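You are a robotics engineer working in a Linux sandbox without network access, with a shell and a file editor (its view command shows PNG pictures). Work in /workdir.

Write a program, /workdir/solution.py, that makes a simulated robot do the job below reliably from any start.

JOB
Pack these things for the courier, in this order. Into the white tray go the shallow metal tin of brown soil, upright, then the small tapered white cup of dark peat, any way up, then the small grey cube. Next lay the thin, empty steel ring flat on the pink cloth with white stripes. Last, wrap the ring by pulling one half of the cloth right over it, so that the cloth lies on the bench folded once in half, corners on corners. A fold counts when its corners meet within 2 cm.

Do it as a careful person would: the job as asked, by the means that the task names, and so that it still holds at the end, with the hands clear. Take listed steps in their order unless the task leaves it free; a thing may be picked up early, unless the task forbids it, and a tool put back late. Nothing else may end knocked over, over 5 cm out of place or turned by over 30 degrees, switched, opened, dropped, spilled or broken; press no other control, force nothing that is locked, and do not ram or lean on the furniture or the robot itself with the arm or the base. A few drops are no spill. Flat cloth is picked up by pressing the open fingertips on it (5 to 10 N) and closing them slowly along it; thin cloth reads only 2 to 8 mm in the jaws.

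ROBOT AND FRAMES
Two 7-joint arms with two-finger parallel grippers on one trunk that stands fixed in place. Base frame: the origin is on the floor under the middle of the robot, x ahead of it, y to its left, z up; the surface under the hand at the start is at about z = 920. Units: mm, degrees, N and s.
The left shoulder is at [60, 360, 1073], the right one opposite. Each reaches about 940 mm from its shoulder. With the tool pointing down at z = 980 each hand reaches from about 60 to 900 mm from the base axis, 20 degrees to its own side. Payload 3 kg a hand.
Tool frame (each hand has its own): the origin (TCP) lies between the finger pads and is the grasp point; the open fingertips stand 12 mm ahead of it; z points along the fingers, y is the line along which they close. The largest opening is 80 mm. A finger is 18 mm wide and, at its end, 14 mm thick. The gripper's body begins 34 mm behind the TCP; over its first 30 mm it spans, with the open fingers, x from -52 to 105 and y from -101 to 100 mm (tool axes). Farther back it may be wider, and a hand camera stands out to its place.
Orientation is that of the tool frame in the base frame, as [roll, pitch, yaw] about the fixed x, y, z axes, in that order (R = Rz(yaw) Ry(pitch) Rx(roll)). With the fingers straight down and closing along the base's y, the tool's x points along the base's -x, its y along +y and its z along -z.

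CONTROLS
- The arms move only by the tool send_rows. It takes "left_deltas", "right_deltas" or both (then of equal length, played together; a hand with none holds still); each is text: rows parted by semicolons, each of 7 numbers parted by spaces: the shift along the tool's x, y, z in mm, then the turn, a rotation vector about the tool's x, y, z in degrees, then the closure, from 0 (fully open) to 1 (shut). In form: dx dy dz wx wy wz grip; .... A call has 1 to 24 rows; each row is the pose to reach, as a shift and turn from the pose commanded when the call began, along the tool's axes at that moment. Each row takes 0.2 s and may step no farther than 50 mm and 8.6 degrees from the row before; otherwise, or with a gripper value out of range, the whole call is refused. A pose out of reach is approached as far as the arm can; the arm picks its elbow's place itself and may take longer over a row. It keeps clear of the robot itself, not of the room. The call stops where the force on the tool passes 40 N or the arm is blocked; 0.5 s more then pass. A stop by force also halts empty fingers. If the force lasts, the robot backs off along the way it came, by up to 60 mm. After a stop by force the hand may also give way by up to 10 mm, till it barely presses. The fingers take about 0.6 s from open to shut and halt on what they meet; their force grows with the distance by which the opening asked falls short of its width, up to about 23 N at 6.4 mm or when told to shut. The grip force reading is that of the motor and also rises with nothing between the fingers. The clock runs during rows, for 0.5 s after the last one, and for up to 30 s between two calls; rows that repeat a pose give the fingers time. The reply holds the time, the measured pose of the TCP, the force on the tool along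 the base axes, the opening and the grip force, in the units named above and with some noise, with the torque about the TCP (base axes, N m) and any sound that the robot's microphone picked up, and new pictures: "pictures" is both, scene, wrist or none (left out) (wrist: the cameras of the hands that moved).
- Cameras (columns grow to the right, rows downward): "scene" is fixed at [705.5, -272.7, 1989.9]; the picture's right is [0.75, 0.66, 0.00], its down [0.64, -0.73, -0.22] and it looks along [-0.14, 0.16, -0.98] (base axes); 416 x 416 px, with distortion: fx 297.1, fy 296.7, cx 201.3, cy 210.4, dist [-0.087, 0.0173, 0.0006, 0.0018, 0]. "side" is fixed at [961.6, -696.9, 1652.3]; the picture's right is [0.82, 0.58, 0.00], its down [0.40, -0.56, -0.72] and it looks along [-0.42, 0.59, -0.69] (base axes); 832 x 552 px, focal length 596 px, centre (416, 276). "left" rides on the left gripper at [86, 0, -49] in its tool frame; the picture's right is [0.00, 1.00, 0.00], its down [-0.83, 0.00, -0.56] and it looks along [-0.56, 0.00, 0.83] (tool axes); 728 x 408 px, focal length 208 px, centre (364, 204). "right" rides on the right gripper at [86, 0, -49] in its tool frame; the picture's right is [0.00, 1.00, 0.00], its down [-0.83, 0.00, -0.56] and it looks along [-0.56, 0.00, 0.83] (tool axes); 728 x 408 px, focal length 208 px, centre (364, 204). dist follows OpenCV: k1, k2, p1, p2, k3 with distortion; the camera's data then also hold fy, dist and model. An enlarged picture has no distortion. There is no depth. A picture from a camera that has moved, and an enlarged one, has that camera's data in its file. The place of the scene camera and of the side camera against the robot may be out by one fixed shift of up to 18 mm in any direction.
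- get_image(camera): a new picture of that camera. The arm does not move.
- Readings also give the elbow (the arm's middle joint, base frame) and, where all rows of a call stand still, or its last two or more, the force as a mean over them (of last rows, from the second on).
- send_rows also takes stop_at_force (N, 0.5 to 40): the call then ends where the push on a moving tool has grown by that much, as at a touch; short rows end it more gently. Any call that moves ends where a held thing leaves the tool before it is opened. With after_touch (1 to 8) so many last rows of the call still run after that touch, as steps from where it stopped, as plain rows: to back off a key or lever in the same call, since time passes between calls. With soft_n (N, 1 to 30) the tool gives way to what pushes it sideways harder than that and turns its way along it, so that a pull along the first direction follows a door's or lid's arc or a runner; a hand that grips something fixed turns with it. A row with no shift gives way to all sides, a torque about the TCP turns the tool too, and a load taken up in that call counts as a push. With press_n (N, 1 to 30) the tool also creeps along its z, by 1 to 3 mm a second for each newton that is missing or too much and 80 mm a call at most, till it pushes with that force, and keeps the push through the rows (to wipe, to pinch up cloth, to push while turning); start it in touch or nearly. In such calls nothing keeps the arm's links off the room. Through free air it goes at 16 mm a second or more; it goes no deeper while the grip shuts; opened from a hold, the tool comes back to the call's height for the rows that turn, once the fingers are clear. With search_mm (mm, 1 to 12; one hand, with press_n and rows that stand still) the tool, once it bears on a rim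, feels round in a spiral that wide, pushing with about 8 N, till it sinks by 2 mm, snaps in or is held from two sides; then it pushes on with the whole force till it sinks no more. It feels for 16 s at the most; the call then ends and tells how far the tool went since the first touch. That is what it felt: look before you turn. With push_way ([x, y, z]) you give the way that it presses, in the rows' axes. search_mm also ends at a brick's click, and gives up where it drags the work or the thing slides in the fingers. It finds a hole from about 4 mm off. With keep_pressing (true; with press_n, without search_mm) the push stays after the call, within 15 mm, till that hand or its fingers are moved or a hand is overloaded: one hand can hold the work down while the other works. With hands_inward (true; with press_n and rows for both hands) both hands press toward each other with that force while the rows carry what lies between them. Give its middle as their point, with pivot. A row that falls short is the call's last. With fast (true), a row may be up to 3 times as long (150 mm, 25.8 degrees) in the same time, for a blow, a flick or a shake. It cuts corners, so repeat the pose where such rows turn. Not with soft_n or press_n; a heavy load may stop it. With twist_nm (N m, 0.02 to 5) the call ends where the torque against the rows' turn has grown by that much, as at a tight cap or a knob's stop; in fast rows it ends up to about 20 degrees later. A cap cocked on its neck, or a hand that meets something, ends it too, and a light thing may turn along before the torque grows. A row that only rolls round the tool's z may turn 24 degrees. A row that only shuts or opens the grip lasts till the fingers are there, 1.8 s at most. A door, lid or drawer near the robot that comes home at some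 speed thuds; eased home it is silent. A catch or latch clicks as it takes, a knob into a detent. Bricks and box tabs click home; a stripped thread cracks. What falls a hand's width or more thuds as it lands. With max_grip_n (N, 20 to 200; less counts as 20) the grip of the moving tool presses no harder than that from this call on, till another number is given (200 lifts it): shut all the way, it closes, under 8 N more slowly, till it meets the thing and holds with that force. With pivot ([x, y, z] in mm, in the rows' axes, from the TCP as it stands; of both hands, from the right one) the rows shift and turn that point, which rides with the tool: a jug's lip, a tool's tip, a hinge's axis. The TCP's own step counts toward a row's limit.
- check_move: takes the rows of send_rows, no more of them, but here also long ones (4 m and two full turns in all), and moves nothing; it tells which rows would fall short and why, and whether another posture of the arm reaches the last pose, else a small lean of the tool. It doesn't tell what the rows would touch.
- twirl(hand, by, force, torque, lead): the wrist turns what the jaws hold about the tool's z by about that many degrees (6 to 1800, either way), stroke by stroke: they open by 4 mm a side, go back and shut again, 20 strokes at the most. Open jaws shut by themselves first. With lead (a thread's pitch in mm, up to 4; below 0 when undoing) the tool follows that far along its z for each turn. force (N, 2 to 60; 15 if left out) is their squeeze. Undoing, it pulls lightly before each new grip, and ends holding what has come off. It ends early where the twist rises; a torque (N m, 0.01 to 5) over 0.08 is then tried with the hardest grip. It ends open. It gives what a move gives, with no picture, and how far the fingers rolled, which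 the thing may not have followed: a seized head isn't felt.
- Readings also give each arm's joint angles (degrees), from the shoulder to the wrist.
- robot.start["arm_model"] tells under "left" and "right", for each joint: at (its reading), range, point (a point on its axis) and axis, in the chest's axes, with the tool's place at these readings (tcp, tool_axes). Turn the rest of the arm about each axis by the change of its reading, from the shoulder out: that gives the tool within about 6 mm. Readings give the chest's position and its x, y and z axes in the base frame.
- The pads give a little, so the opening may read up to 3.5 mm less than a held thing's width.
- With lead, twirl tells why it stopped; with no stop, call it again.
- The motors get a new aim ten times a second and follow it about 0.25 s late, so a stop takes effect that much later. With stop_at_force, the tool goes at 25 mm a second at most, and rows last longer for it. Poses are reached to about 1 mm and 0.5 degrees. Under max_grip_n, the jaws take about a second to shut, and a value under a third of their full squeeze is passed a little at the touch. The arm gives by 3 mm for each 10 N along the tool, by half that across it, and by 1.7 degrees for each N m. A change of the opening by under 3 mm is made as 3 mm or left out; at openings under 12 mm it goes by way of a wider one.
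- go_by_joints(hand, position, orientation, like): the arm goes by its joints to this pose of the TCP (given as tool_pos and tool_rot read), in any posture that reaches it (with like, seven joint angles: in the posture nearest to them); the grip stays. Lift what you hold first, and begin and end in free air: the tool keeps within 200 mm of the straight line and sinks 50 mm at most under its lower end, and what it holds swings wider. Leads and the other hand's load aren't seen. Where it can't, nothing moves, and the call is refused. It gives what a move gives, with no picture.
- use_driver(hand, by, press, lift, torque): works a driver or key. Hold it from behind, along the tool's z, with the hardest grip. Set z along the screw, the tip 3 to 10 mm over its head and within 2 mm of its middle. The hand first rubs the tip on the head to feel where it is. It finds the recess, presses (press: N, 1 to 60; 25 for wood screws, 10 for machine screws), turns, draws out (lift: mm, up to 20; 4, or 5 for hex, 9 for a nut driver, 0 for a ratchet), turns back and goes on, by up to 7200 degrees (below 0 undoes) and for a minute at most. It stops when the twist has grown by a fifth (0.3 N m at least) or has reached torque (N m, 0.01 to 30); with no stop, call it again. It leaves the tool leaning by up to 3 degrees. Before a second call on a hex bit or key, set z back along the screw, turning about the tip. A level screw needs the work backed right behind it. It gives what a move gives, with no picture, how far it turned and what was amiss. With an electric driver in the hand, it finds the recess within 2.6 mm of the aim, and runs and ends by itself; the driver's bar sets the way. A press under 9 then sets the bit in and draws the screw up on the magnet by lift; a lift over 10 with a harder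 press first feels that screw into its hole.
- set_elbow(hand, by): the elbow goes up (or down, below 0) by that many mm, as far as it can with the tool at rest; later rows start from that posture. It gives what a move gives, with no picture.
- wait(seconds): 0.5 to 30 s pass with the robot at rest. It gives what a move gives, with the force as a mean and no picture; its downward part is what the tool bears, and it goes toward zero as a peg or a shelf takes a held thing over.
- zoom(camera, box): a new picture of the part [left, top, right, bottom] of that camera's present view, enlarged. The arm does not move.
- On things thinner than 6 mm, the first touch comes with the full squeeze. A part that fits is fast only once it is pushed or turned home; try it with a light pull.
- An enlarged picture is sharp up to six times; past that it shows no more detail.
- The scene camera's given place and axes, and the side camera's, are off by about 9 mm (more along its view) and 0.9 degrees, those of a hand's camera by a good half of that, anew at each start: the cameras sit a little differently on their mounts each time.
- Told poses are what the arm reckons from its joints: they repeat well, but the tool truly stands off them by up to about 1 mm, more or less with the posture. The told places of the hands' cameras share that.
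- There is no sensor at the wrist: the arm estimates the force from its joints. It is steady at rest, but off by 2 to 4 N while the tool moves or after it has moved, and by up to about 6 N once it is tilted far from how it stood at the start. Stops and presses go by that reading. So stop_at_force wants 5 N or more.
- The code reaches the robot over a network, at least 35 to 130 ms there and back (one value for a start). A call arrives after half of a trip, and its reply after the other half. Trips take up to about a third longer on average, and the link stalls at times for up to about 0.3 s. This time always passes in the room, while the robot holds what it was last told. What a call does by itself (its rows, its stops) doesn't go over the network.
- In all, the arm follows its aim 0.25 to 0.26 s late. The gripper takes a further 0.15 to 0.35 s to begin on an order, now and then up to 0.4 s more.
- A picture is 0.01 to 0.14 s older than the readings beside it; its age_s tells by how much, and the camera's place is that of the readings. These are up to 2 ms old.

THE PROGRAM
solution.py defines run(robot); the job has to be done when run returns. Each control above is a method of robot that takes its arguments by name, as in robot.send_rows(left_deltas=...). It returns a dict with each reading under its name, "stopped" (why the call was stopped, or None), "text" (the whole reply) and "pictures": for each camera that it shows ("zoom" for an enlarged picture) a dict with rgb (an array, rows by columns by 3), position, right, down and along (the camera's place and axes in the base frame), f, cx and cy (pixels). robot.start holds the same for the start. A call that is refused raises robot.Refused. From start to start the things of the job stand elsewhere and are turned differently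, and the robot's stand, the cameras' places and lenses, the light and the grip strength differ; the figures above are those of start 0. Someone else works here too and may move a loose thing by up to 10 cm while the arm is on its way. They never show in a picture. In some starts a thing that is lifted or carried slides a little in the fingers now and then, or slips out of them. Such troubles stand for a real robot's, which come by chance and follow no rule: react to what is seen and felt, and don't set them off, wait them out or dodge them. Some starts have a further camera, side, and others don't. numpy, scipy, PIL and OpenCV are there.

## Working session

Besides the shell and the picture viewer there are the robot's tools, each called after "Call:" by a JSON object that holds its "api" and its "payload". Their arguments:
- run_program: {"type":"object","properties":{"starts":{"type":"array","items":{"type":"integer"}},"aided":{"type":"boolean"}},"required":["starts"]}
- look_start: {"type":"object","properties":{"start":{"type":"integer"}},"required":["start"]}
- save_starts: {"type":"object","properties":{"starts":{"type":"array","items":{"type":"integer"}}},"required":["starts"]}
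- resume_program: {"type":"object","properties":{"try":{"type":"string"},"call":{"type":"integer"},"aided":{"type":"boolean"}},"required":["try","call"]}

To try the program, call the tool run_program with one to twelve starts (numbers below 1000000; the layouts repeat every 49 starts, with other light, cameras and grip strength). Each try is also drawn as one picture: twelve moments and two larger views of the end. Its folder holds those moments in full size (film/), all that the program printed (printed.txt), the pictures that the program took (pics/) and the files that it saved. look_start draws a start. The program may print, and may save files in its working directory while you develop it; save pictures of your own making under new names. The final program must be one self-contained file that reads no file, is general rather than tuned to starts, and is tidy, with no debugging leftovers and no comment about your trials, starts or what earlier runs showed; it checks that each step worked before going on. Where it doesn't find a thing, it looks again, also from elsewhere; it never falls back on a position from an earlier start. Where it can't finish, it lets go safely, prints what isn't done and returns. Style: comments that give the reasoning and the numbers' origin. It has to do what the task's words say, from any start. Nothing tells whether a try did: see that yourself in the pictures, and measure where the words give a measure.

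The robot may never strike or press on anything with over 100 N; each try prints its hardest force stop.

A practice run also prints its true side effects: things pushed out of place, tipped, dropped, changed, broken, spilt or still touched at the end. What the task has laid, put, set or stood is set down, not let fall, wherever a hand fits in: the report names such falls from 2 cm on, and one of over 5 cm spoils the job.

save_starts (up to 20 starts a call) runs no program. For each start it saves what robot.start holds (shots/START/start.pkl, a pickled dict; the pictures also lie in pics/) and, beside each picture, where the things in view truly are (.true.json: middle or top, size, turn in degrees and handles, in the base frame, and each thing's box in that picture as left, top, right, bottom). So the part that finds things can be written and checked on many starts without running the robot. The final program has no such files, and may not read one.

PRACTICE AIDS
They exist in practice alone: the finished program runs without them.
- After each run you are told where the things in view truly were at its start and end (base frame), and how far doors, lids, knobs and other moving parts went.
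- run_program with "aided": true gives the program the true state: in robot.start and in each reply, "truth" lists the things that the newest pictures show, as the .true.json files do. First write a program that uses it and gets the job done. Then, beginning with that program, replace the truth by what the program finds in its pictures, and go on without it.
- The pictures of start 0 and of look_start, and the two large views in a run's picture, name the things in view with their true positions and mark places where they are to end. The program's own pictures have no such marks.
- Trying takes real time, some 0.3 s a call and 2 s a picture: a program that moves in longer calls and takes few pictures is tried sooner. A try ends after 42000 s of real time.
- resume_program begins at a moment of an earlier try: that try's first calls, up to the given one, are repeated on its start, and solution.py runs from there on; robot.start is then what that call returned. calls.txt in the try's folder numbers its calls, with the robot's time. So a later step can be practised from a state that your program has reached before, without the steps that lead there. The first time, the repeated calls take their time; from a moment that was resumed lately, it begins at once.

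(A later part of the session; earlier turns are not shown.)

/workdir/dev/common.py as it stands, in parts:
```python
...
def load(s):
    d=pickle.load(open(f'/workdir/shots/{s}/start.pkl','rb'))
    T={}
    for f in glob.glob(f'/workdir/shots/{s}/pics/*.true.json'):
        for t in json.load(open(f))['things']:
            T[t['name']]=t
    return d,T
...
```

Call:
{"api": "run_program", "payload": {"starts": [922,923,924,925,926,927,928,929,930,931,932,933]}}

```text
start 922: the program ran to its end; ended at 167 s after 113 calls; force stops 0; side effects: none; picture: runs/060_start922/film.png
truly, at the start (base frame, mm): wet soil tin middle [270.0, 127.0, 934.0], turned 109.0 degrees; sample tray middle [525.0, 196.0, 935.0], turned -2.0 degrees; peat crucible middle [372.0, 198.0, 940.0], turned 164.0 degrees; test mortar cube middle [269.0, 217.0, 945.0], turned -21.0 degrees; specimen ring middle [747.0, -55.0, 930.0], turned -124.0 degrees; dish cloth middle [461.0, -121.0, 921.0], its own corners [[305.0, 37.0, 921.0], [303.0, -265.0, 921.0], [607.0, -274.0, 921.0], [609.0, 29.0, 921.0]], 100% lying open; island right side top [550.0, -50.0, 920.0], turned -90.0 degrees; rubber bung middle [674.0, 240.0, 934.0], turned -90.0 degrees; red clay sample bag middle [820.0, 180.0, 929.0]; rubber stamp middle [880.0, -120.0, 959.0], turned 0.0 degrees
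truly, at the end (base frame, mm): wet soil tin middle [520.0, 161.0, 938.0], turned 108.0 degrees; sample tray middle [525.0, 196.0, 935.0], turned -2.0 degrees; peat crucible middle [500.0, 228.0, 944.0], turned 103.0 degrees; test mortar cube middle [575.0, 207.0, 949.0], turned 9.0 degrees; specimen ring middle [491.0, -119.0, 931.0], turned -124.0 degrees; dish cloth middle [522.0, -121.0, 925.0], its own corners [[600.0, 33.0, 924.0], [592.0, -266.0, 924.0], [594.0, -272.0, 921.0], [596.0, 30.0, 921.0]], 52% lying open; island right side top [550.0, -50.0, 920.0], turned -90.0 degrees; rubber bung middle [674.0, 240.0, 934.0], turned -90.0 degrees; red clay sample bag middle [820.0, 180.0, 929.0]
truly, parts that move: core cabinet left drawer slides from 0 (shut) to 360 (open) mm: 0 at the start, 0 to 0 on the way, 0 at the end; core cabinet right drawer slides from 0 (shut) to 360 (open) mm: 0 at the start, 0 to 0 on the way, 0 at the end
Done: finding the things.
Done: the tin into the tray.
Done: the cup into the tray.
Done: the cube into the tray.
Done: the ring onto the cloth.
Done: the fold over the ring.
Done: the last look at the tray.

start 923: the program ran to its end; ended at 160 s after 113 calls; force stops 0; side effects: none; picture: runs/060_start923/film.png
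truly, at the start (base frame, mm): wet soil tin middle [638.0, 255.0, 934.0], turned -28.0 degrees; sample tray middle [765.0, 55.0, 935.0], turned -135.0 degrees; peat crucible middle [601.0, 161.0, 940.0], turned -130.0 degrees; test mortar cube middle [757.0, 354.0, 945.0], turned 144.0 degrees; specimen ring middle [846.0, -215.0, 930.0], turned -24.0 degrees; dish cloth middle [523.0, -129.0, 921.0], its own corners [[525.0, 94.0, 921.0], [310.0, -119.0, 921.0], [519.0, -339.0, 921.0], [734.0, -127.0, 921.0]], 100% lying open; island right side top [636.0, -141.0, 920.0], turned -135.0 degrees
truly, at the end (base frame, mm): wet soil tin middle [730.0, 70.0, 938.0], turned -88.0 degrees; sample tray middle [765.0, 55.0, 935.0], turned -135.0 degrees; peat crucible middle [767.0, 13.0, 944.0], turned -145.0 degrees; test mortar cube middle [801.0, 73.0, 949.0], turned -155.0 degrees; specimen ring middle [499.0, -148.0, 931.0], turned -24.0 degrees; dish cloth middle [477.0, -172.0, 925.0], its own corners [[315.0, -109.0, 926.0], [319.0, -109.0, 921.0], [525.0, -330.0, 921.0], [522.0, -325.0, 925.0]], 51% lying open; island right side top [636.0, -141.0, 920.0], turned -135.0 degrees; rubber bung middle [921.0, -15.0, 934.0], turned -135.0 degrees
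truly, parts that move: core cabinet left drawer slides from 0 (shut) to 360 (open) mm: 0 at the start, 0 to 0 on the way, 0 at the end; core cabinet right drawer slides from 0 (shut) to 360 (open) mm: 0 at the start, 0 to 0 on the way, 0 at the end
Done: finding the things.
Done: the tin into the tray.
Done: the cup into the tray.
Done: the cube into the tray.
Done: the ring onto the cloth.
Done: the fold over the ring.
Done: the last look at the tray.

start 924: the program ran to its end; ended at 240 s after 141 calls; force stops 0; side effects: oven tin tipped; picture: runs/060_start924/film.png
truly, at the start (base frame, mm): wet soil tin middle [391.0, 178.0, 934.0], turned -137.0 degrees; sample tray middle [649.0, 137.0, 935.0], turned 173.0 degrees; peat crucible middle [395.0, 334.0, 940.0], turned 149.0 degrees; test mortar cube middle [489.0, 290.0, 945.0], turned -90.0 degrees; specimen ring middle [842.0, -242.0, 930.0], turned -146.0 degrees; dish cloth middle [561.0, -121.0, 921.0], its own corners [[405.0, 37.0, 921.0], [403.0, -265.0, 921.0], [707.0, -274.0, 921.0], [709.0, 29.0, 921.0]], 100% lying open; island right side top [650.0, -50.0, 920.0], turned -90.0 degrees; rubber stamp middle [980.0, -120.0, 959.0], turned 0.0 degrees; rubber bung middle [792.0, 240.0, 934.0], turned -90.0 degrees
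truly, at the end (base frame, mm): wet soil tin middle [231.0, -13.0, 60.0], turned 49.0 degrees; sample tray middle [649.0, 137.0, 935.0], turned 173.0 degrees; peat crucible middle [395.0, 334.0, 940.0], turned 149.0 degrees; test mortar cube middle [489.0, 290.0, 945.0], turned -90.0 degrees; specimen ring middle [842.0, -242.0, 930.0], turned -146.0 degrees; dish cloth middle [561.0, -121.0, 921.0], its own corners [[405.0, 37.0, 921.0], [403.0, -265.0, 921.0], [707.0, -274.0, 921.0], [709.0, 29.0, 921.0]], 100% lying open; island right side top [650.0, -50.0, 920.0], turned -90.0 degrees; rubber stamp middle [980.0, -120.0, 959.0], turned 0.0 degrees
Done: finding the things.
Trying again: a move was cut short (stopped in row 5 (left hand): the held thing left the tool; the commanded pose is now the measured one).
The tin shows only faintly.
The tin shows only faintly.
The tin shows only faintly.
Beginning again with the tin into the tray: the arms find no way there.
Not done: the tin into the tray; the cup into the tray; the cube into the tray; the ring onto the cloth; the fold over the ring; the last look at the tray. Reason: the arms find no way there.

start 925: the program ran to its end; ended at 161 s after 113 calls; force stops 0; side effects: none; picture: runs/060_start925/film.png
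truly, at the start (base frame, mm): wet soil tin middle [348.0, 124.0, 934.0], turned 53.0 degrees; sample tray middle [564.0, 162.0, 935.0], turned 80.0 degrees; peat crucible middle [316.0, -1.0, 940.0], turned 176.0 degrees; test mortar cube middle [338.0, 252.0, 945.0], turned -159.0 degrees; specimen ring middle [755.0, -111.0, 930.0], turned -107.0 degrees; dish cloth middle [511.0, -171.0, 921.0], its own corners [[355.0, -13.0, 921.0], [353.0, -315.0, 921.0], [657.0, -324.0, 921.0], [659.0, -21.0, 921.0]], 100% lying open; island right side top [600.0, -100.0, 920.0], turned -90.0 degrees; rubber bung middle [706.0, 190.0, 934.0], turned -90.0 degrees
truly, at the end (base frame, mm): wet soil tin middle [595.0, 143.0, 938.0], turned 84.0 degrees; sample tray middle [564.0, 162.0, 935.0], turned 80.0 degrees; peat crucible middle [526.0, 141.0, 944.0], turned 131.0 degrees; test mortar cube middle [559.0, 210.0, 949.0], turned 81.0 degrees; specimen ring middle [542.0, -169.0, 931.0], turned -106.0 degrees; dish cloth middle [573.0, -172.0, 925.0], its own corners [[651.0, -20.0, 923.0], [643.0, -318.0, 923.0], [645.0, -322.0, 921.0], [646.0, -21.0, 921.0]], 52% lying open; island right side top [600.0, -100.0, 920.0], turned -90.0 degrees; rubber bung middle [706.0, 190.0, 934.0], turned -90.0 degrees; red clay sample bag middle [870.0, 130.0, 929.0]
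truly, parts that move: core cabinet left drawer slides from 0 (shut) to 360 (open) mm: 0 at the start, 0 to 0 on the way, 0 at the end; core cabinet right drawer slides from 0 (shut) to 360 (open) mm: 0 at the start, 0 to 0 on the way, 0 at the end
Done: finding the things.
Done: the tin into the tray.
Done: the cup into the tray.
Done: the cube into the tray.
Done: the ring onto the cloth.
Done: the fold over the ring.
Done: the last look at the tray.

start 926: the program ran to its end; ended at 156 s after 113 calls; force stops 0; side effects: none; picture: runs/060_start926/film.png
truly, at the start (base frame, mm): wet soil tin middle [394.0, 83.0, 934.0], turned -147.0 degrees; sample tray middle [564.0, 161.0, 935.0], turned -10.0 degrees; peat crucible middle [317.0, -141.0, 940.0], turned 81.0 degrees; test mortar cube middle [317.0, 273.0, 945.0], turned 16.0 degrees; specimen ring middle [717.0, -55.0, 930.0], turned -14.0 degrees; dish cloth middle [511.0, -171.0, 921.0], its own corners [[355.0, -13.0, 921.0], [353.0, -315.0, 921.0], [657.0, -324.0, 921.0], [659.0, -21.0, 921.0]], 100% lying open; island right side top [600.0, -100.0, 920.0], turned -90.0 degrees; rubber bung middle [720.0, 190.0, 934.0], turned -90.0 degrees
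truly, at the end (base frame, mm): wet soil tin middle [571.0, 127.0, 938.0], turned 123.0 degrees; sample tray middle [564.0, 161.0, 935.0], turned -10.0 degrees; peat crucible middle [596.0, 194.0, 944.0], turned 109.0 degrees; test mortar cube middle [517.0, 182.0, 949.0], turned -13.0 degrees; specimen ring middle [543.0, -169.0, 931.0], turned -14.0 degrees; dish cloth middle [574.0, -172.0, 925.0], its own corners [[655.0, -23.0, 922.0], [642.0, -319.0, 923.0], [645.0, -321.0, 921.0], [647.0, -19.0, 921.0]], 51% lying open; island right side top [600.0, -100.0, 920.0], turned -90.0 degrees; rubber bung middle [720.0, 190.0, 934.0], turned -90.0 degrees; red clay sample bag middle [870.0, 130.0, 929.0]
truly, parts that move: core cabinet left drawer slides from 0 (shut) to 360 (open) mm: 0 at the start, 0 to 0 on the way, 0 at the end; core cabinet right drawer slides from 0 (shut) to 360 (open) mm: 0 at the start, 0 to 0 on the way, 0 at the end
Done: finding the things.
Done: the tin into the tray.
Done: the cup into the tray.
Done: the cube into the tray.
Done: the ring onto the cloth.
Done: the fold over the ring.
Done: the last look at the tray.

start 927: the program ran to its end; ended at 173 s after 113 calls; force stops 0; side effects: none; picture: runs/060_start927/film.png
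truly, at the start (base frame, mm): wet soil tin middle [426.0, 229.0, 934.0], turned 85.0 degrees; sample tray middle [586.0, 111.0, 935.0], turned 1.0 degrees; peat crucible middle [327.0, 164.0, 940.0], turned -38.0 degrees; test mortar cube middle [336.0, 285.0, 945.0], turned -153.0 degrees; specimen ring middle [762.0, -108.0, 930.0], turned -37.0 degrees; dish cloth middle [511.0, -171.0, 921.0], its own corners [[355.0, -13.0, 921.0], [353.0, -315.0, 921.0], [657.0, -324.0, 921.0], [659.0, -21.0, 921.0]], 100% lying open; island right side top [600.0, -100.0, 920.0], turned -90.0 degrees; rubber bung middle [736.0, 190.0, 934.0], turned -90.0 degrees
truly, at the end (base frame, mm): wet soil tin middle [582.0, 76.0, 938.0], turned 85.0 degrees; sample tray middle [586.0, 111.0, 935.0], turned 1.0 degrees; peat crucible middle [560.0, 143.0, 944.0], turned -54.0 degrees; test mortar cube middle [627.0, 132.0, 949.0], turned -142.0 degrees; specimen ring middle [539.0, -170.0, 931.0], turned -38.0 degrees; dish cloth middle [571.0, -172.0, 925.0], its own corners [[651.0, -21.0, 923.0], [639.0, -317.0, 924.0], [643.0, -323.0, 921.0], [646.0, -21.0, 921.0]], 52% lying open; island right side top [600.0, -100.0, 920.0], turned -90.0 degrees; rubber bung middle [736.0, 190.0, 934.0], turned -90.0 degrees; red clay sample bag middle [870.0, 130.0, 929.0]
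truly, parts that move: core cabinet left drawer slides from 0 (shut) to 360 (open) mm: 0 at the start, 0 to 0 on the way, 0 at the end; core cabinet right drawer slides from 0 (shut) to 360 (open) mm: 0 at the start, 0 to 0 on the way, 0 at the end
Done: finding the things.
Done: the tin into the tray.
Done: the cup into the tray.
Done: the cube into the tray.
Done: the ring onto the cloth.
Done: the fold over the ring.
Done: the last look at the tray.

start 928: the program ran to its end; ended at 176 s after 114 calls; force stops 0; side effects: none; picture: runs/060_start928/film.png
truly, at the start (base frame, mm): wet soil tin middle [653.0, 277.0, 934.0], turned 69.0 degrees; sample tray middle [665.0, 132.0, 935.0], turned 3.0 degrees; peat crucible middle [445.0, 94.0, 940.0], turned 134.0 degrees; test mortar cube middle [428.0, 329.0, 945.0], turned -3.0 degrees; specimen ring middle [812.0, -124.0, 930.0], turned 107.0 degrees; dish cloth middle [611.0, -121.0, 921.0], its own corners [[455.0, 37.0, 921.0], [453.0, -265.0, 921.0], [757.0, -274.0, 921.0], [759.0, 29.0, 921.0]], 100% lying open; island right side top [700.0, -50.0, 920.0], turned -90.0 degrees; rubber bung middle [824.0, 240.0, 934.0], turned -90.0 degrees
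truly, at the end (base frame, mm): wet soil tin middle [654.0, 101.0, 938.0], turned -100.0 degrees; sample tray middle [665.0, 132.0, 935.0], turned 3.0 degrees; peat crucible middle [636.0, 173.0, 944.0], turned 89.0 degrees; test mortar cube middle [712.0, 148.0, 949.0], turned 12.0 degrees; specimen ring middle [574.0, -118.0, 931.0], turned 108.0 degrees; dish cloth middle [540.0, -120.0, 925.0], its own corners [[467.0, 35.0, 921.0], [465.0, -267.0, 921.0], [460.0, -262.0, 930.0], [475.0, 34.0, 925.0]], 51% lying open; island right side top [700.0, -50.0, 920.0], turned -90.0 degrees; rubber bung middle [824.0, 240.0, 934.0], turned -90.0 degrees; red clay sample bag middle [970.0, 180.0, 929.0]
truly, parts that move: core cabinet left drawer slides from 0 (shut) to 360 (open) mm: 0 at the start, 0 to 0 on the way, 0 at the end; core cabinet right drawer slides from 0 (shut) to 360 (open) mm: 0 at the start, 0 to 0 on the way, 0 at the end
Done: finding the things.
Done: the tin into the tray.
Done: the cup into the tray.
Done: the cube into the tray.
Done: the ring onto the cloth.
Done: the fold over the ring.
Done: the last look at the tray.

start 929: the program ran to its end; ended at 162 s after 114 calls; force stops 0; side effects: none; picture: runs/060_start929/film.png
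truly, at the start (base frame, mm): wet soil tin middle [481.0, 188.0, 934.0], turned 2.0 degrees; sample tray middle [649.0, 197.0, 935.0], turned -171.0 degrees; peat crucible middle [502.0, 93.0, 940.0], turned -168.0 degrees; test mortar cube middle [485.0, 290.0, 945.0], turned -90.0 degrees; specimen ring middle [848.0, 21.0, 930.0], turned 3.0 degrees; dish cloth middle [561.0, -121.0, 921.0], its own corners [[405.0, 37.0, 921.0], [403.0, -265.0, 921.0], [707.0, -274.0, 921.0], [709.0, 29.0, 921.0]], 100% lying open; island right side top [650.0, -50.0, 920.0], turned -90.0 degrees; rubber bung middle [788.0, 240.0, 934.0], turned -90.0 degrees
truly, at the end (base frame, mm): wet soil tin middle [641.0, 160.0, 938.0], turned 47.0 degrees; sample tray middle [649.0, 197.0, 935.0], turned -171.0 degrees; peat crucible middle [616.0, 225.0, 944.0], turned 162.0 degrees; test mortar cube middle [691.0, 215.0, 949.0], turned 15.0 degrees; specimen ring middle [523.0, -118.0, 931.0], turned 2.0 degrees; dish cloth middle [490.0, -120.0, 925.0], its own corners [[418.0, 37.0, 921.0], [415.0, -266.0, 921.0], [412.0, -265.0, 927.0], [423.0, 32.0, 924.0]], 51% lying open; island right side top [650.0, -50.0, 920.0], turned -90.0 degrees; rubber bung middle [788.0, 240.0, 934.0], turned -90.0 degrees; red clay sample bag middle [920.0, 180.0, 929.0]
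truly, parts that move: core cabinet left drawer slides from 0 (shut) to 360 (open) mm: 0 at the start, 0 to 0 on the way, 0 at the end; core cabinet right drawer slides from 0 (shut) to 360 (open) mm: 0 at the start, 0 to 0 on the way, 0 at the end
Done: finding the things.
Done: the tin into the tray.
Done: the cup into the tray.
Done: the cube into the tray.
Done: the ring onto the cloth.
Done: the fold over the ring.
Done: the last look at the tray.

start 930: the program ran to its end; ended at 204 s after 126 calls; force stops 0; side effects: none; picture: runs/060_start930/film.png
truly, at the start (base frame, mm): wet soil tin middle [723.0, 343.0, 934.0], turned 121.0 degrees; sample tray middle [813.0, 41.0, 935.0], turned -51.0 degrees; peat crucible middle [563.0, 160.0, 940.0], turned 77.0 degrees; test mortar cube middle [706.0, 195.0, 945.0], turned -52.0 degrees; specimen ring middle [751.0, -198.0, 930.0], turned 174.0 degrees; dish cloth middle [523.0, -129.0, 921.0], its own corners [[525.0, 94.0, 921.0], [310.0, -119.0, 921.0], [519.0, -339.0, 921.0], [734.0, -127.0, 921.0]], 100% lying open; island right side top [636.0, -141.0, 920.0], turned -135.0 degrees; rubber stamp middle [820.0, -424.0, 959.0], turned -45.0 degrees
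truly, at the end (base frame, mm): wet soil tin middle [783.0, 19.0, 938.0], turned -179.0 degrees; sample tray middle [813.0, 41.0, 935.0], turned -51.0 degrees; peat crucible middle [822.0, 79.0, 944.0], turned -58.0 degrees; test mortar cube middle [854.0, 21.0, 949.0], turned 69.0 degrees; specimen ring middle [497.0, -149.0, 931.0], turned 173.0 degrees; dish cloth middle [476.0, -173.0, 925.0], its own corners [[313.0, -115.0, 926.0], [318.0, -112.0, 921.0], [527.0, -331.0, 921.0], [525.0, -327.0, 924.0]], 50% lying open; island right side top [636.0, -141.0, 920.0], turned -135.0 degrees; rubber bung middle [934.0, -29.0, 934.0], turned -135.0 degrees
Done: finding the things.
Done: the tin into the tray.
Done: the cup into the tray.
Done: the cube into the tray.
Done: the ring onto the cloth.
Done: the fold over the ring.
Done: the last look at the tray.

start 931: the program ran to its end; ended at 163 s after 116 calls; force stops 0; side effects: none; picture: runs/060_start931/film.png
truly, at the start (base frame, mm): wet soil tin middle [763.0, 356.0, 934.0], turned -86.0 degrees; sample tray middle [783.0, 69.0, 935.0], turned 133.0 degrees; peat crucible middle [462.0, 81.0, 940.0], turned 17.0 degrees; test mortar cube middle [701.0, 192.0, 945.0], turned 165.0 degrees; specimen ring middle [659.0, -435.0, 930.0], turned -85.0 degrees; dish cloth middle [523.0, -129.0, 921.0], its own corners [[525.0, 94.0, 921.0], [310.0, -119.0, 921.0], [519.0, -339.0, 921.0], [734.0, -127.0, 921.0]], 100% lying open; island right side top [636.0, -141.0, 920.0], turned -135.0 degrees; rubber stamp middle [820.0, -424.0, 959.0], turned -45.0 degrees; rubber bung middle [920.0, -15.0, 934.0], turned -135.0 degrees
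truly, at the end (base frame, mm): wet soil tin middle [749.0, 51.0, 938.0], turned 4.0 degrees; sample tray middle [783.0, 69.0, 935.0], turned 133.0 degrees; peat crucible middle [791.0, 107.0, 944.0], turned 91.0 degrees; test mortar cube middle [823.0, 47.0, 949.0], turned -15.0 degrees; specimen ring middle [500.0, -151.0, 931.0], turned -80.0 degrees; dish cloth middle [479.0, -173.0, 925.0], its own corners [[316.0, -113.0, 927.0], [320.0, -114.0, 921.0], [530.0, -331.0, 921.0], [528.0, -326.0, 924.0]], 51% lying open; island right side top [636.0, -141.0, 920.0], turned -135.0 degrees; rubber bung middle [920.0, -15.0, 934.0], turned -135.0 degrees
Done: finding the things.
Done: the tin into the tray.
Done: the cup into the tray.
Done: the cube into the tray.
Done: the ring onto the cloth.
Done: the fold over the ring.
Done: the last look at the tray.

start 932: the program ran to its end; ended at 160 s after 113 calls; force stops 0; side effects: none; picture: runs/060_start932/film.png
truly, at the start (base frame, mm): wet soil tin middle [386.0, 203.0, 934.0], turned 10.0 degrees; sample tray middle [569.0, 159.0, 935.0], turned 4.0 degrees; peat crucible middle [416.0, 130.0, 940.0], turned 168.0 degrees; test mortar cube middle [422.0, 290.0, 945.0], turned -90.0 degrees; specimen ring middle [817.0, 20.0, 930.0], turned -51.0 degrees; dish cloth middle [511.0, -121.0, 921.0], its own corners [[355.0, 38.0, 921.0], [353.0, -265.0, 921.0], [657.0, -273.0, 921.0], [659.0, 29.0, 921.0]], 100% lying open; island right side top [600.0, -50.0, 920.0], turned -90.0 degrees; rubber bung middle [725.0, 240.0, 934.0], turned -90.0 degrees
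truly, at the end (base frame, mm): wet soil tin middle [567.0, 126.0, 938.0], turned 9.0 degrees; sample tray middle [569.0, 159.0, 935.0], turned 4.0 degrees; peat crucible middle [542.0, 193.0, 944.0], turned 123.0 degrees; test mortar cube middle [616.0, 182.0, 949.0], turned 180.0 degrees; specimen ring middle [543.0, -118.0, 931.0], turned -53.0 degrees; dish cloth middle [573.0, -121.0, 925.0], its own corners [[656.0, 29.0, 928.0], [642.0, -267.0, 923.0], [642.0, -272.0, 921.0], [647.0, 29.0, 921.0]], 51% lying open; island right side top [600.0, -50.0, 920.0], turned -90.0 degrees; rubber bung middle [725.0, 240.0, 934.0], turned -90.0 degrees; red clay sample bag middle [870.0, 180.0, 929.0]
truly, parts that move: core cabinet left drawer slides from 0 (shut) to 360 (open) mm: 0 at the start, 0 to 0 on the way, 0 at the end; core cabinet right drawer slides from 0 (shut) to 360 (open) mm: 0 at the start, 0 to 0 on the way, 0 at the end
Done: finding the things.
Done: the tin into the tray.
Done: the cup into the tray.
Done: the cube into the tray.
Done: the ring onto the cloth.
Done: the fold over the ring.
Done: the last look at the tray.

start 933: the program ran to its end; ended at 170 s after 113 calls; force stops 0; side effects: none; picture: runs/060_start933/film.png
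truly, at the start (base frame, mm): wet soil tin middle [383.0, 345.0, 934.0], turned -64.0 degrees; sample tray middle [600.0, 225.0, 935.0], turned 91.0 degrees; peat crucible middle [445.0, 141.0, 940.0], turned -140.0 degrees; test mortar cube middle [394.0, 232.0, 945.0], turned 12.0 degrees; specimen ring middle [849.0, -76.0, 930.0], turned -34.0 degrees; dish cloth middle [561.0, -71.0, 921.0], its own corners [[405.0, 88.0, 921.0], [403.0, -215.0, 921.0], [707.0, -223.0, 921.0], [709.0, 79.0, 921.0]], 100% lying open; island right side top [650.0, 0.0, 920.0], turned -90.0 degrees; rubber bung middle [777.0, 290.0, 934.0], turned -90.0 degrees
truly, at the end (base frame, mm): wet soil tin middle [564.0, 220.0, 938.0], turned -109.0 degrees; sample tray middle [600.0, 225.0, 935.0], turned 91.0 degrees; peat crucible middle [634.0, 201.0, 944.0], turned -124.0 degrees; test mortar cube middle [620.0, 277.0, 949.0], turned -92.0 degrees; specimen ring middle [524.0, -67.0, 931.0], turned -33.0 degrees; dish cloth middle [491.0, -68.0, 925.0], its own corners [[419.0, 88.0, 921.0], [415.0, -214.0, 921.0], [409.0, -210.0, 927.0], [428.0, 86.0, 925.0]], 51% lying open; island right side top [650.0, 0.0, 920.0], turned -90.0 degrees; rubber bung middle [777.0, 290.0, 934.0], turned -90.0 degrees; red clay sample bag middle [920.0, 230.0, 929.0]
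truly, parts that move: core cabinet left drawer slides from 0 (shut) to 360 (open) mm: 0 at the start, 0 to 0 on the way, 0 at the end; core cabinet right drawer slides from 0 (shut) to 360 (open) mm: 0 at the start, 0 to 0 on the way, 0 at the end
Done: finding the things.
Done: the tin into the tray.
Done: the cup into the tray.
Done: the cube into the tray.
Done: the ring onto the cloth.
Done: the fold over the ring.
Done: the last look at the tray.
```

View /workdir/runs/060_start924/film.png

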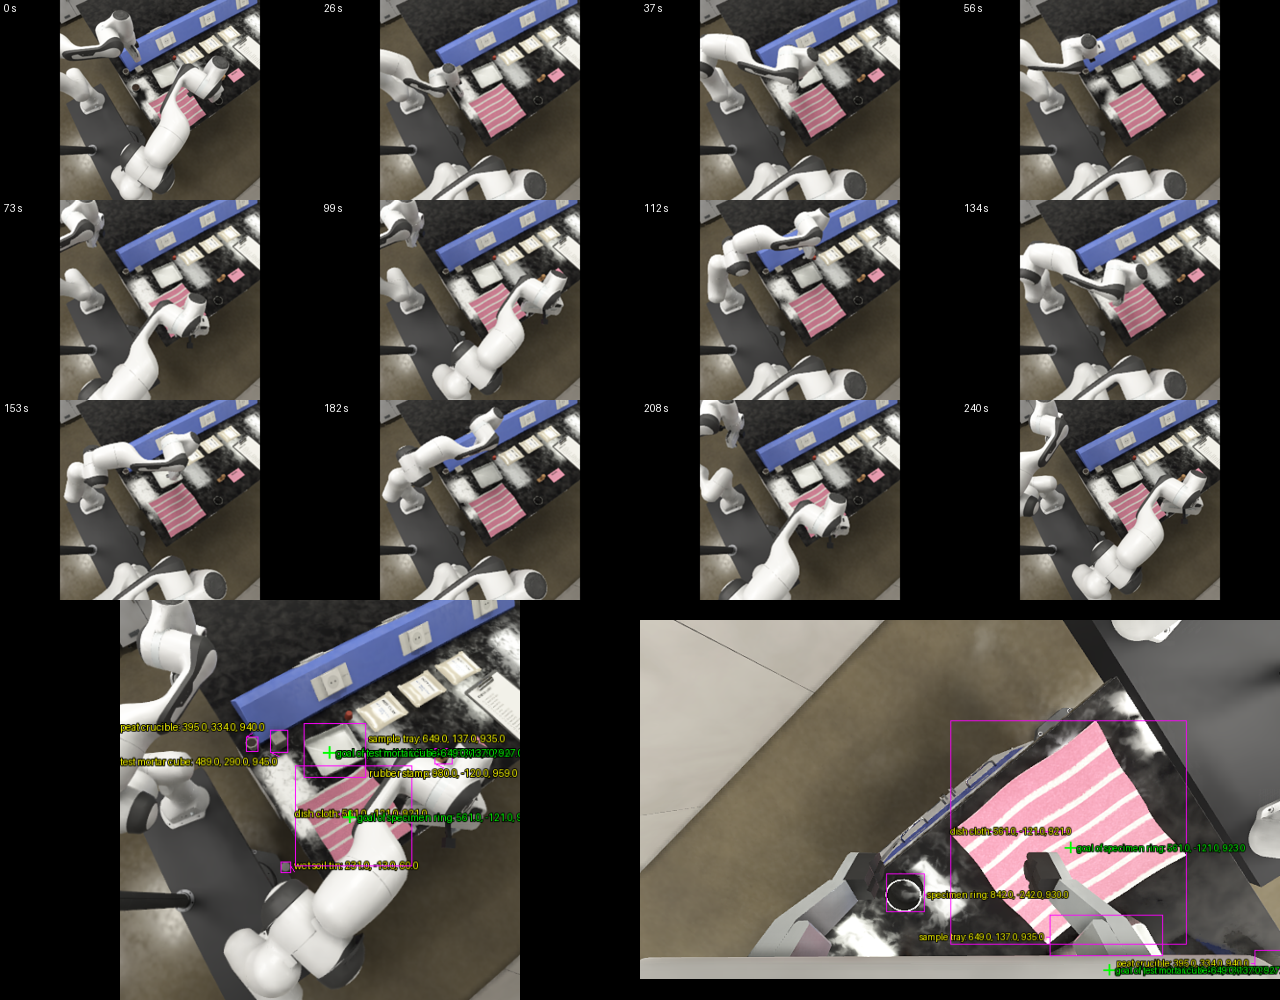

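```bash
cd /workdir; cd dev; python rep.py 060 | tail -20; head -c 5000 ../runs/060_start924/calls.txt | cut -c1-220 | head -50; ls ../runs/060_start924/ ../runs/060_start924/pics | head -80
```

```text
1 0.3 s zoom
2 3.5 s send_rows
3 3.5 s get_image
4 3.6 s get_image
5 3.7 s zoom
6 6.8 s send_rows
7 6.8 s get_image
8 6.9 s get_image
9 7.0 s zoom
10 16.7 s check_move
11 19.6 s send_rows
12 20.0 s check_move
13 20.1 s get_image
14 20.1 s zoom
15 25.6 s send_rows
16 26.8 s send_rows
17 26.8 s get_image
18 28.6 s send_rows
19 28.6 s get_image
20 29.4 s check_move
21 31.0 s send_rows
22 32.1 s wait
23 33.2 s send_rows
24 34.4 s send_rows
25 35.2 s send_rows
26 35.2 s check_move
27 37.0 s send_rows
28 37.0 s get_image
29 37.1 s zoom
30 41.0 s check_move
31 43.3 s send_rows
32 43.4 s get_image
33 43.5 s zoom
34 48.3 s check_move
35 50.5 s send_rows
36 50.5 s get_image
37 50.6 s zoom
38 56.0 s check_move
39 58.7 s send_rows
40 58.7 s get_image
41 58.8 s zoom
42 65.2 s check_move
43 68.7 s send_rows
44 68.7 s get_image
45 68.8 s zoom
46 72.7 s check_move
47 75.8 s send_rows
48 75.8 s get_image
49 75.9 s zoom
50 81.8 s check_move
../runs/060_start924/:
calls.txt
film
film.png
pics
printed.txt
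solution.py

../runs/060_start924/pics:
000_left.json
000_left.png
000_right.json
000_right.png
000_scene.json
000_scene.png
000_side.json
000_side.png
001_zoom.json
001_zoom.png
003_left.json
003_left.png
004_right.json
004_right.png
005_zoom.json
005_zoom.png
008_left.json
008_left.png
009_right.json
009_right.png
010_zoom.json
010_zoom.png
015_left.json
015_left.png
016_zoom.json
016_zoom.png
020_left.json
020_left.png
022_left.json
022_left.png
033_left.json
033_left.png
034_zoom.json
034_zoom.png
038_left.json
038_left.png
039_zoom.json
039_zoom.png
043_left.json
043_left.png
044_zoom.json
044_zoom.png
048_left.json
048_left.png
049_zoom.json
049_zoom.png
053_right.json
053_right.png
054_zoom.json
054_zoom.png
058_left.json
058_left.png
059_zoom.json
059_zoom.png
063_left.json
063_left.png
064_zoom.json
064_zoom.png
068_right.json
068_right.png
069_zoom.json
069_zoom.png
073_left.json
073_left.png
074_zoom.json
074_zoom.png
078_left.json
078_left.png
079_zoom.json
079_zoom.png
083_left.jsonTraceback (most recent call last):
  File "/workdir/dev/rep.py", line 5, in <module>
    s=int(d.split('start')[1]); L=open(d+'/log.txt').read().split('\n')
                                  ~~~~^^^^^^^^^^^^^^
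FileNotFoundError: [Errno 2] No such file or directory: '/workdir/runs/060_start922/log.txt'
```

```bash
cd /workdir/runs/060_start924; ls film; python - <<'E'
from PIL import Image
fs=['pics/015_left.png','pics/020_left.png','pics/022_left.png','pics/033_left.png']
W=Image.new('RGB',(1456,816))
for i,f in enumerate(fs): W.paste(Image.open(f),((i%2)*728,(i//2)*408))
W.save('/tmp/v.png')
import json
for f in fs: print(f, json.load(open(f[:-3]+'json')).get('position'))
E
sed -n '/def pack/,/^    def check_tray/p' /workdir/dev/e_job.py | head -120
```

```text
00_0s.png
01_26s.png
02_37s.png
03_56s.png
04_73s.png
05_99s.png
06_112s.png
07_134s.png
08_153s.png
09_182s.png
10_208s.png
11_240s.png
pics/015_left.png [306.8, 177.6, 1042.1]
pics/020_left.png [304.8, 175.2, 987.6]
pics/022_left.png [303.7, 177.3, 1032.3]
pics/033_left.png [415.6, 112.0, 1229.7]
    def pack(self, kind):
        """Put a thing into the tray. Before and after, see to any that should be there and isn't."""
        for due in 2 * list(SEATS)[:list(SEATS).index(kind) + 1]:
            self.bring(due)

    def check_tray(self):
```

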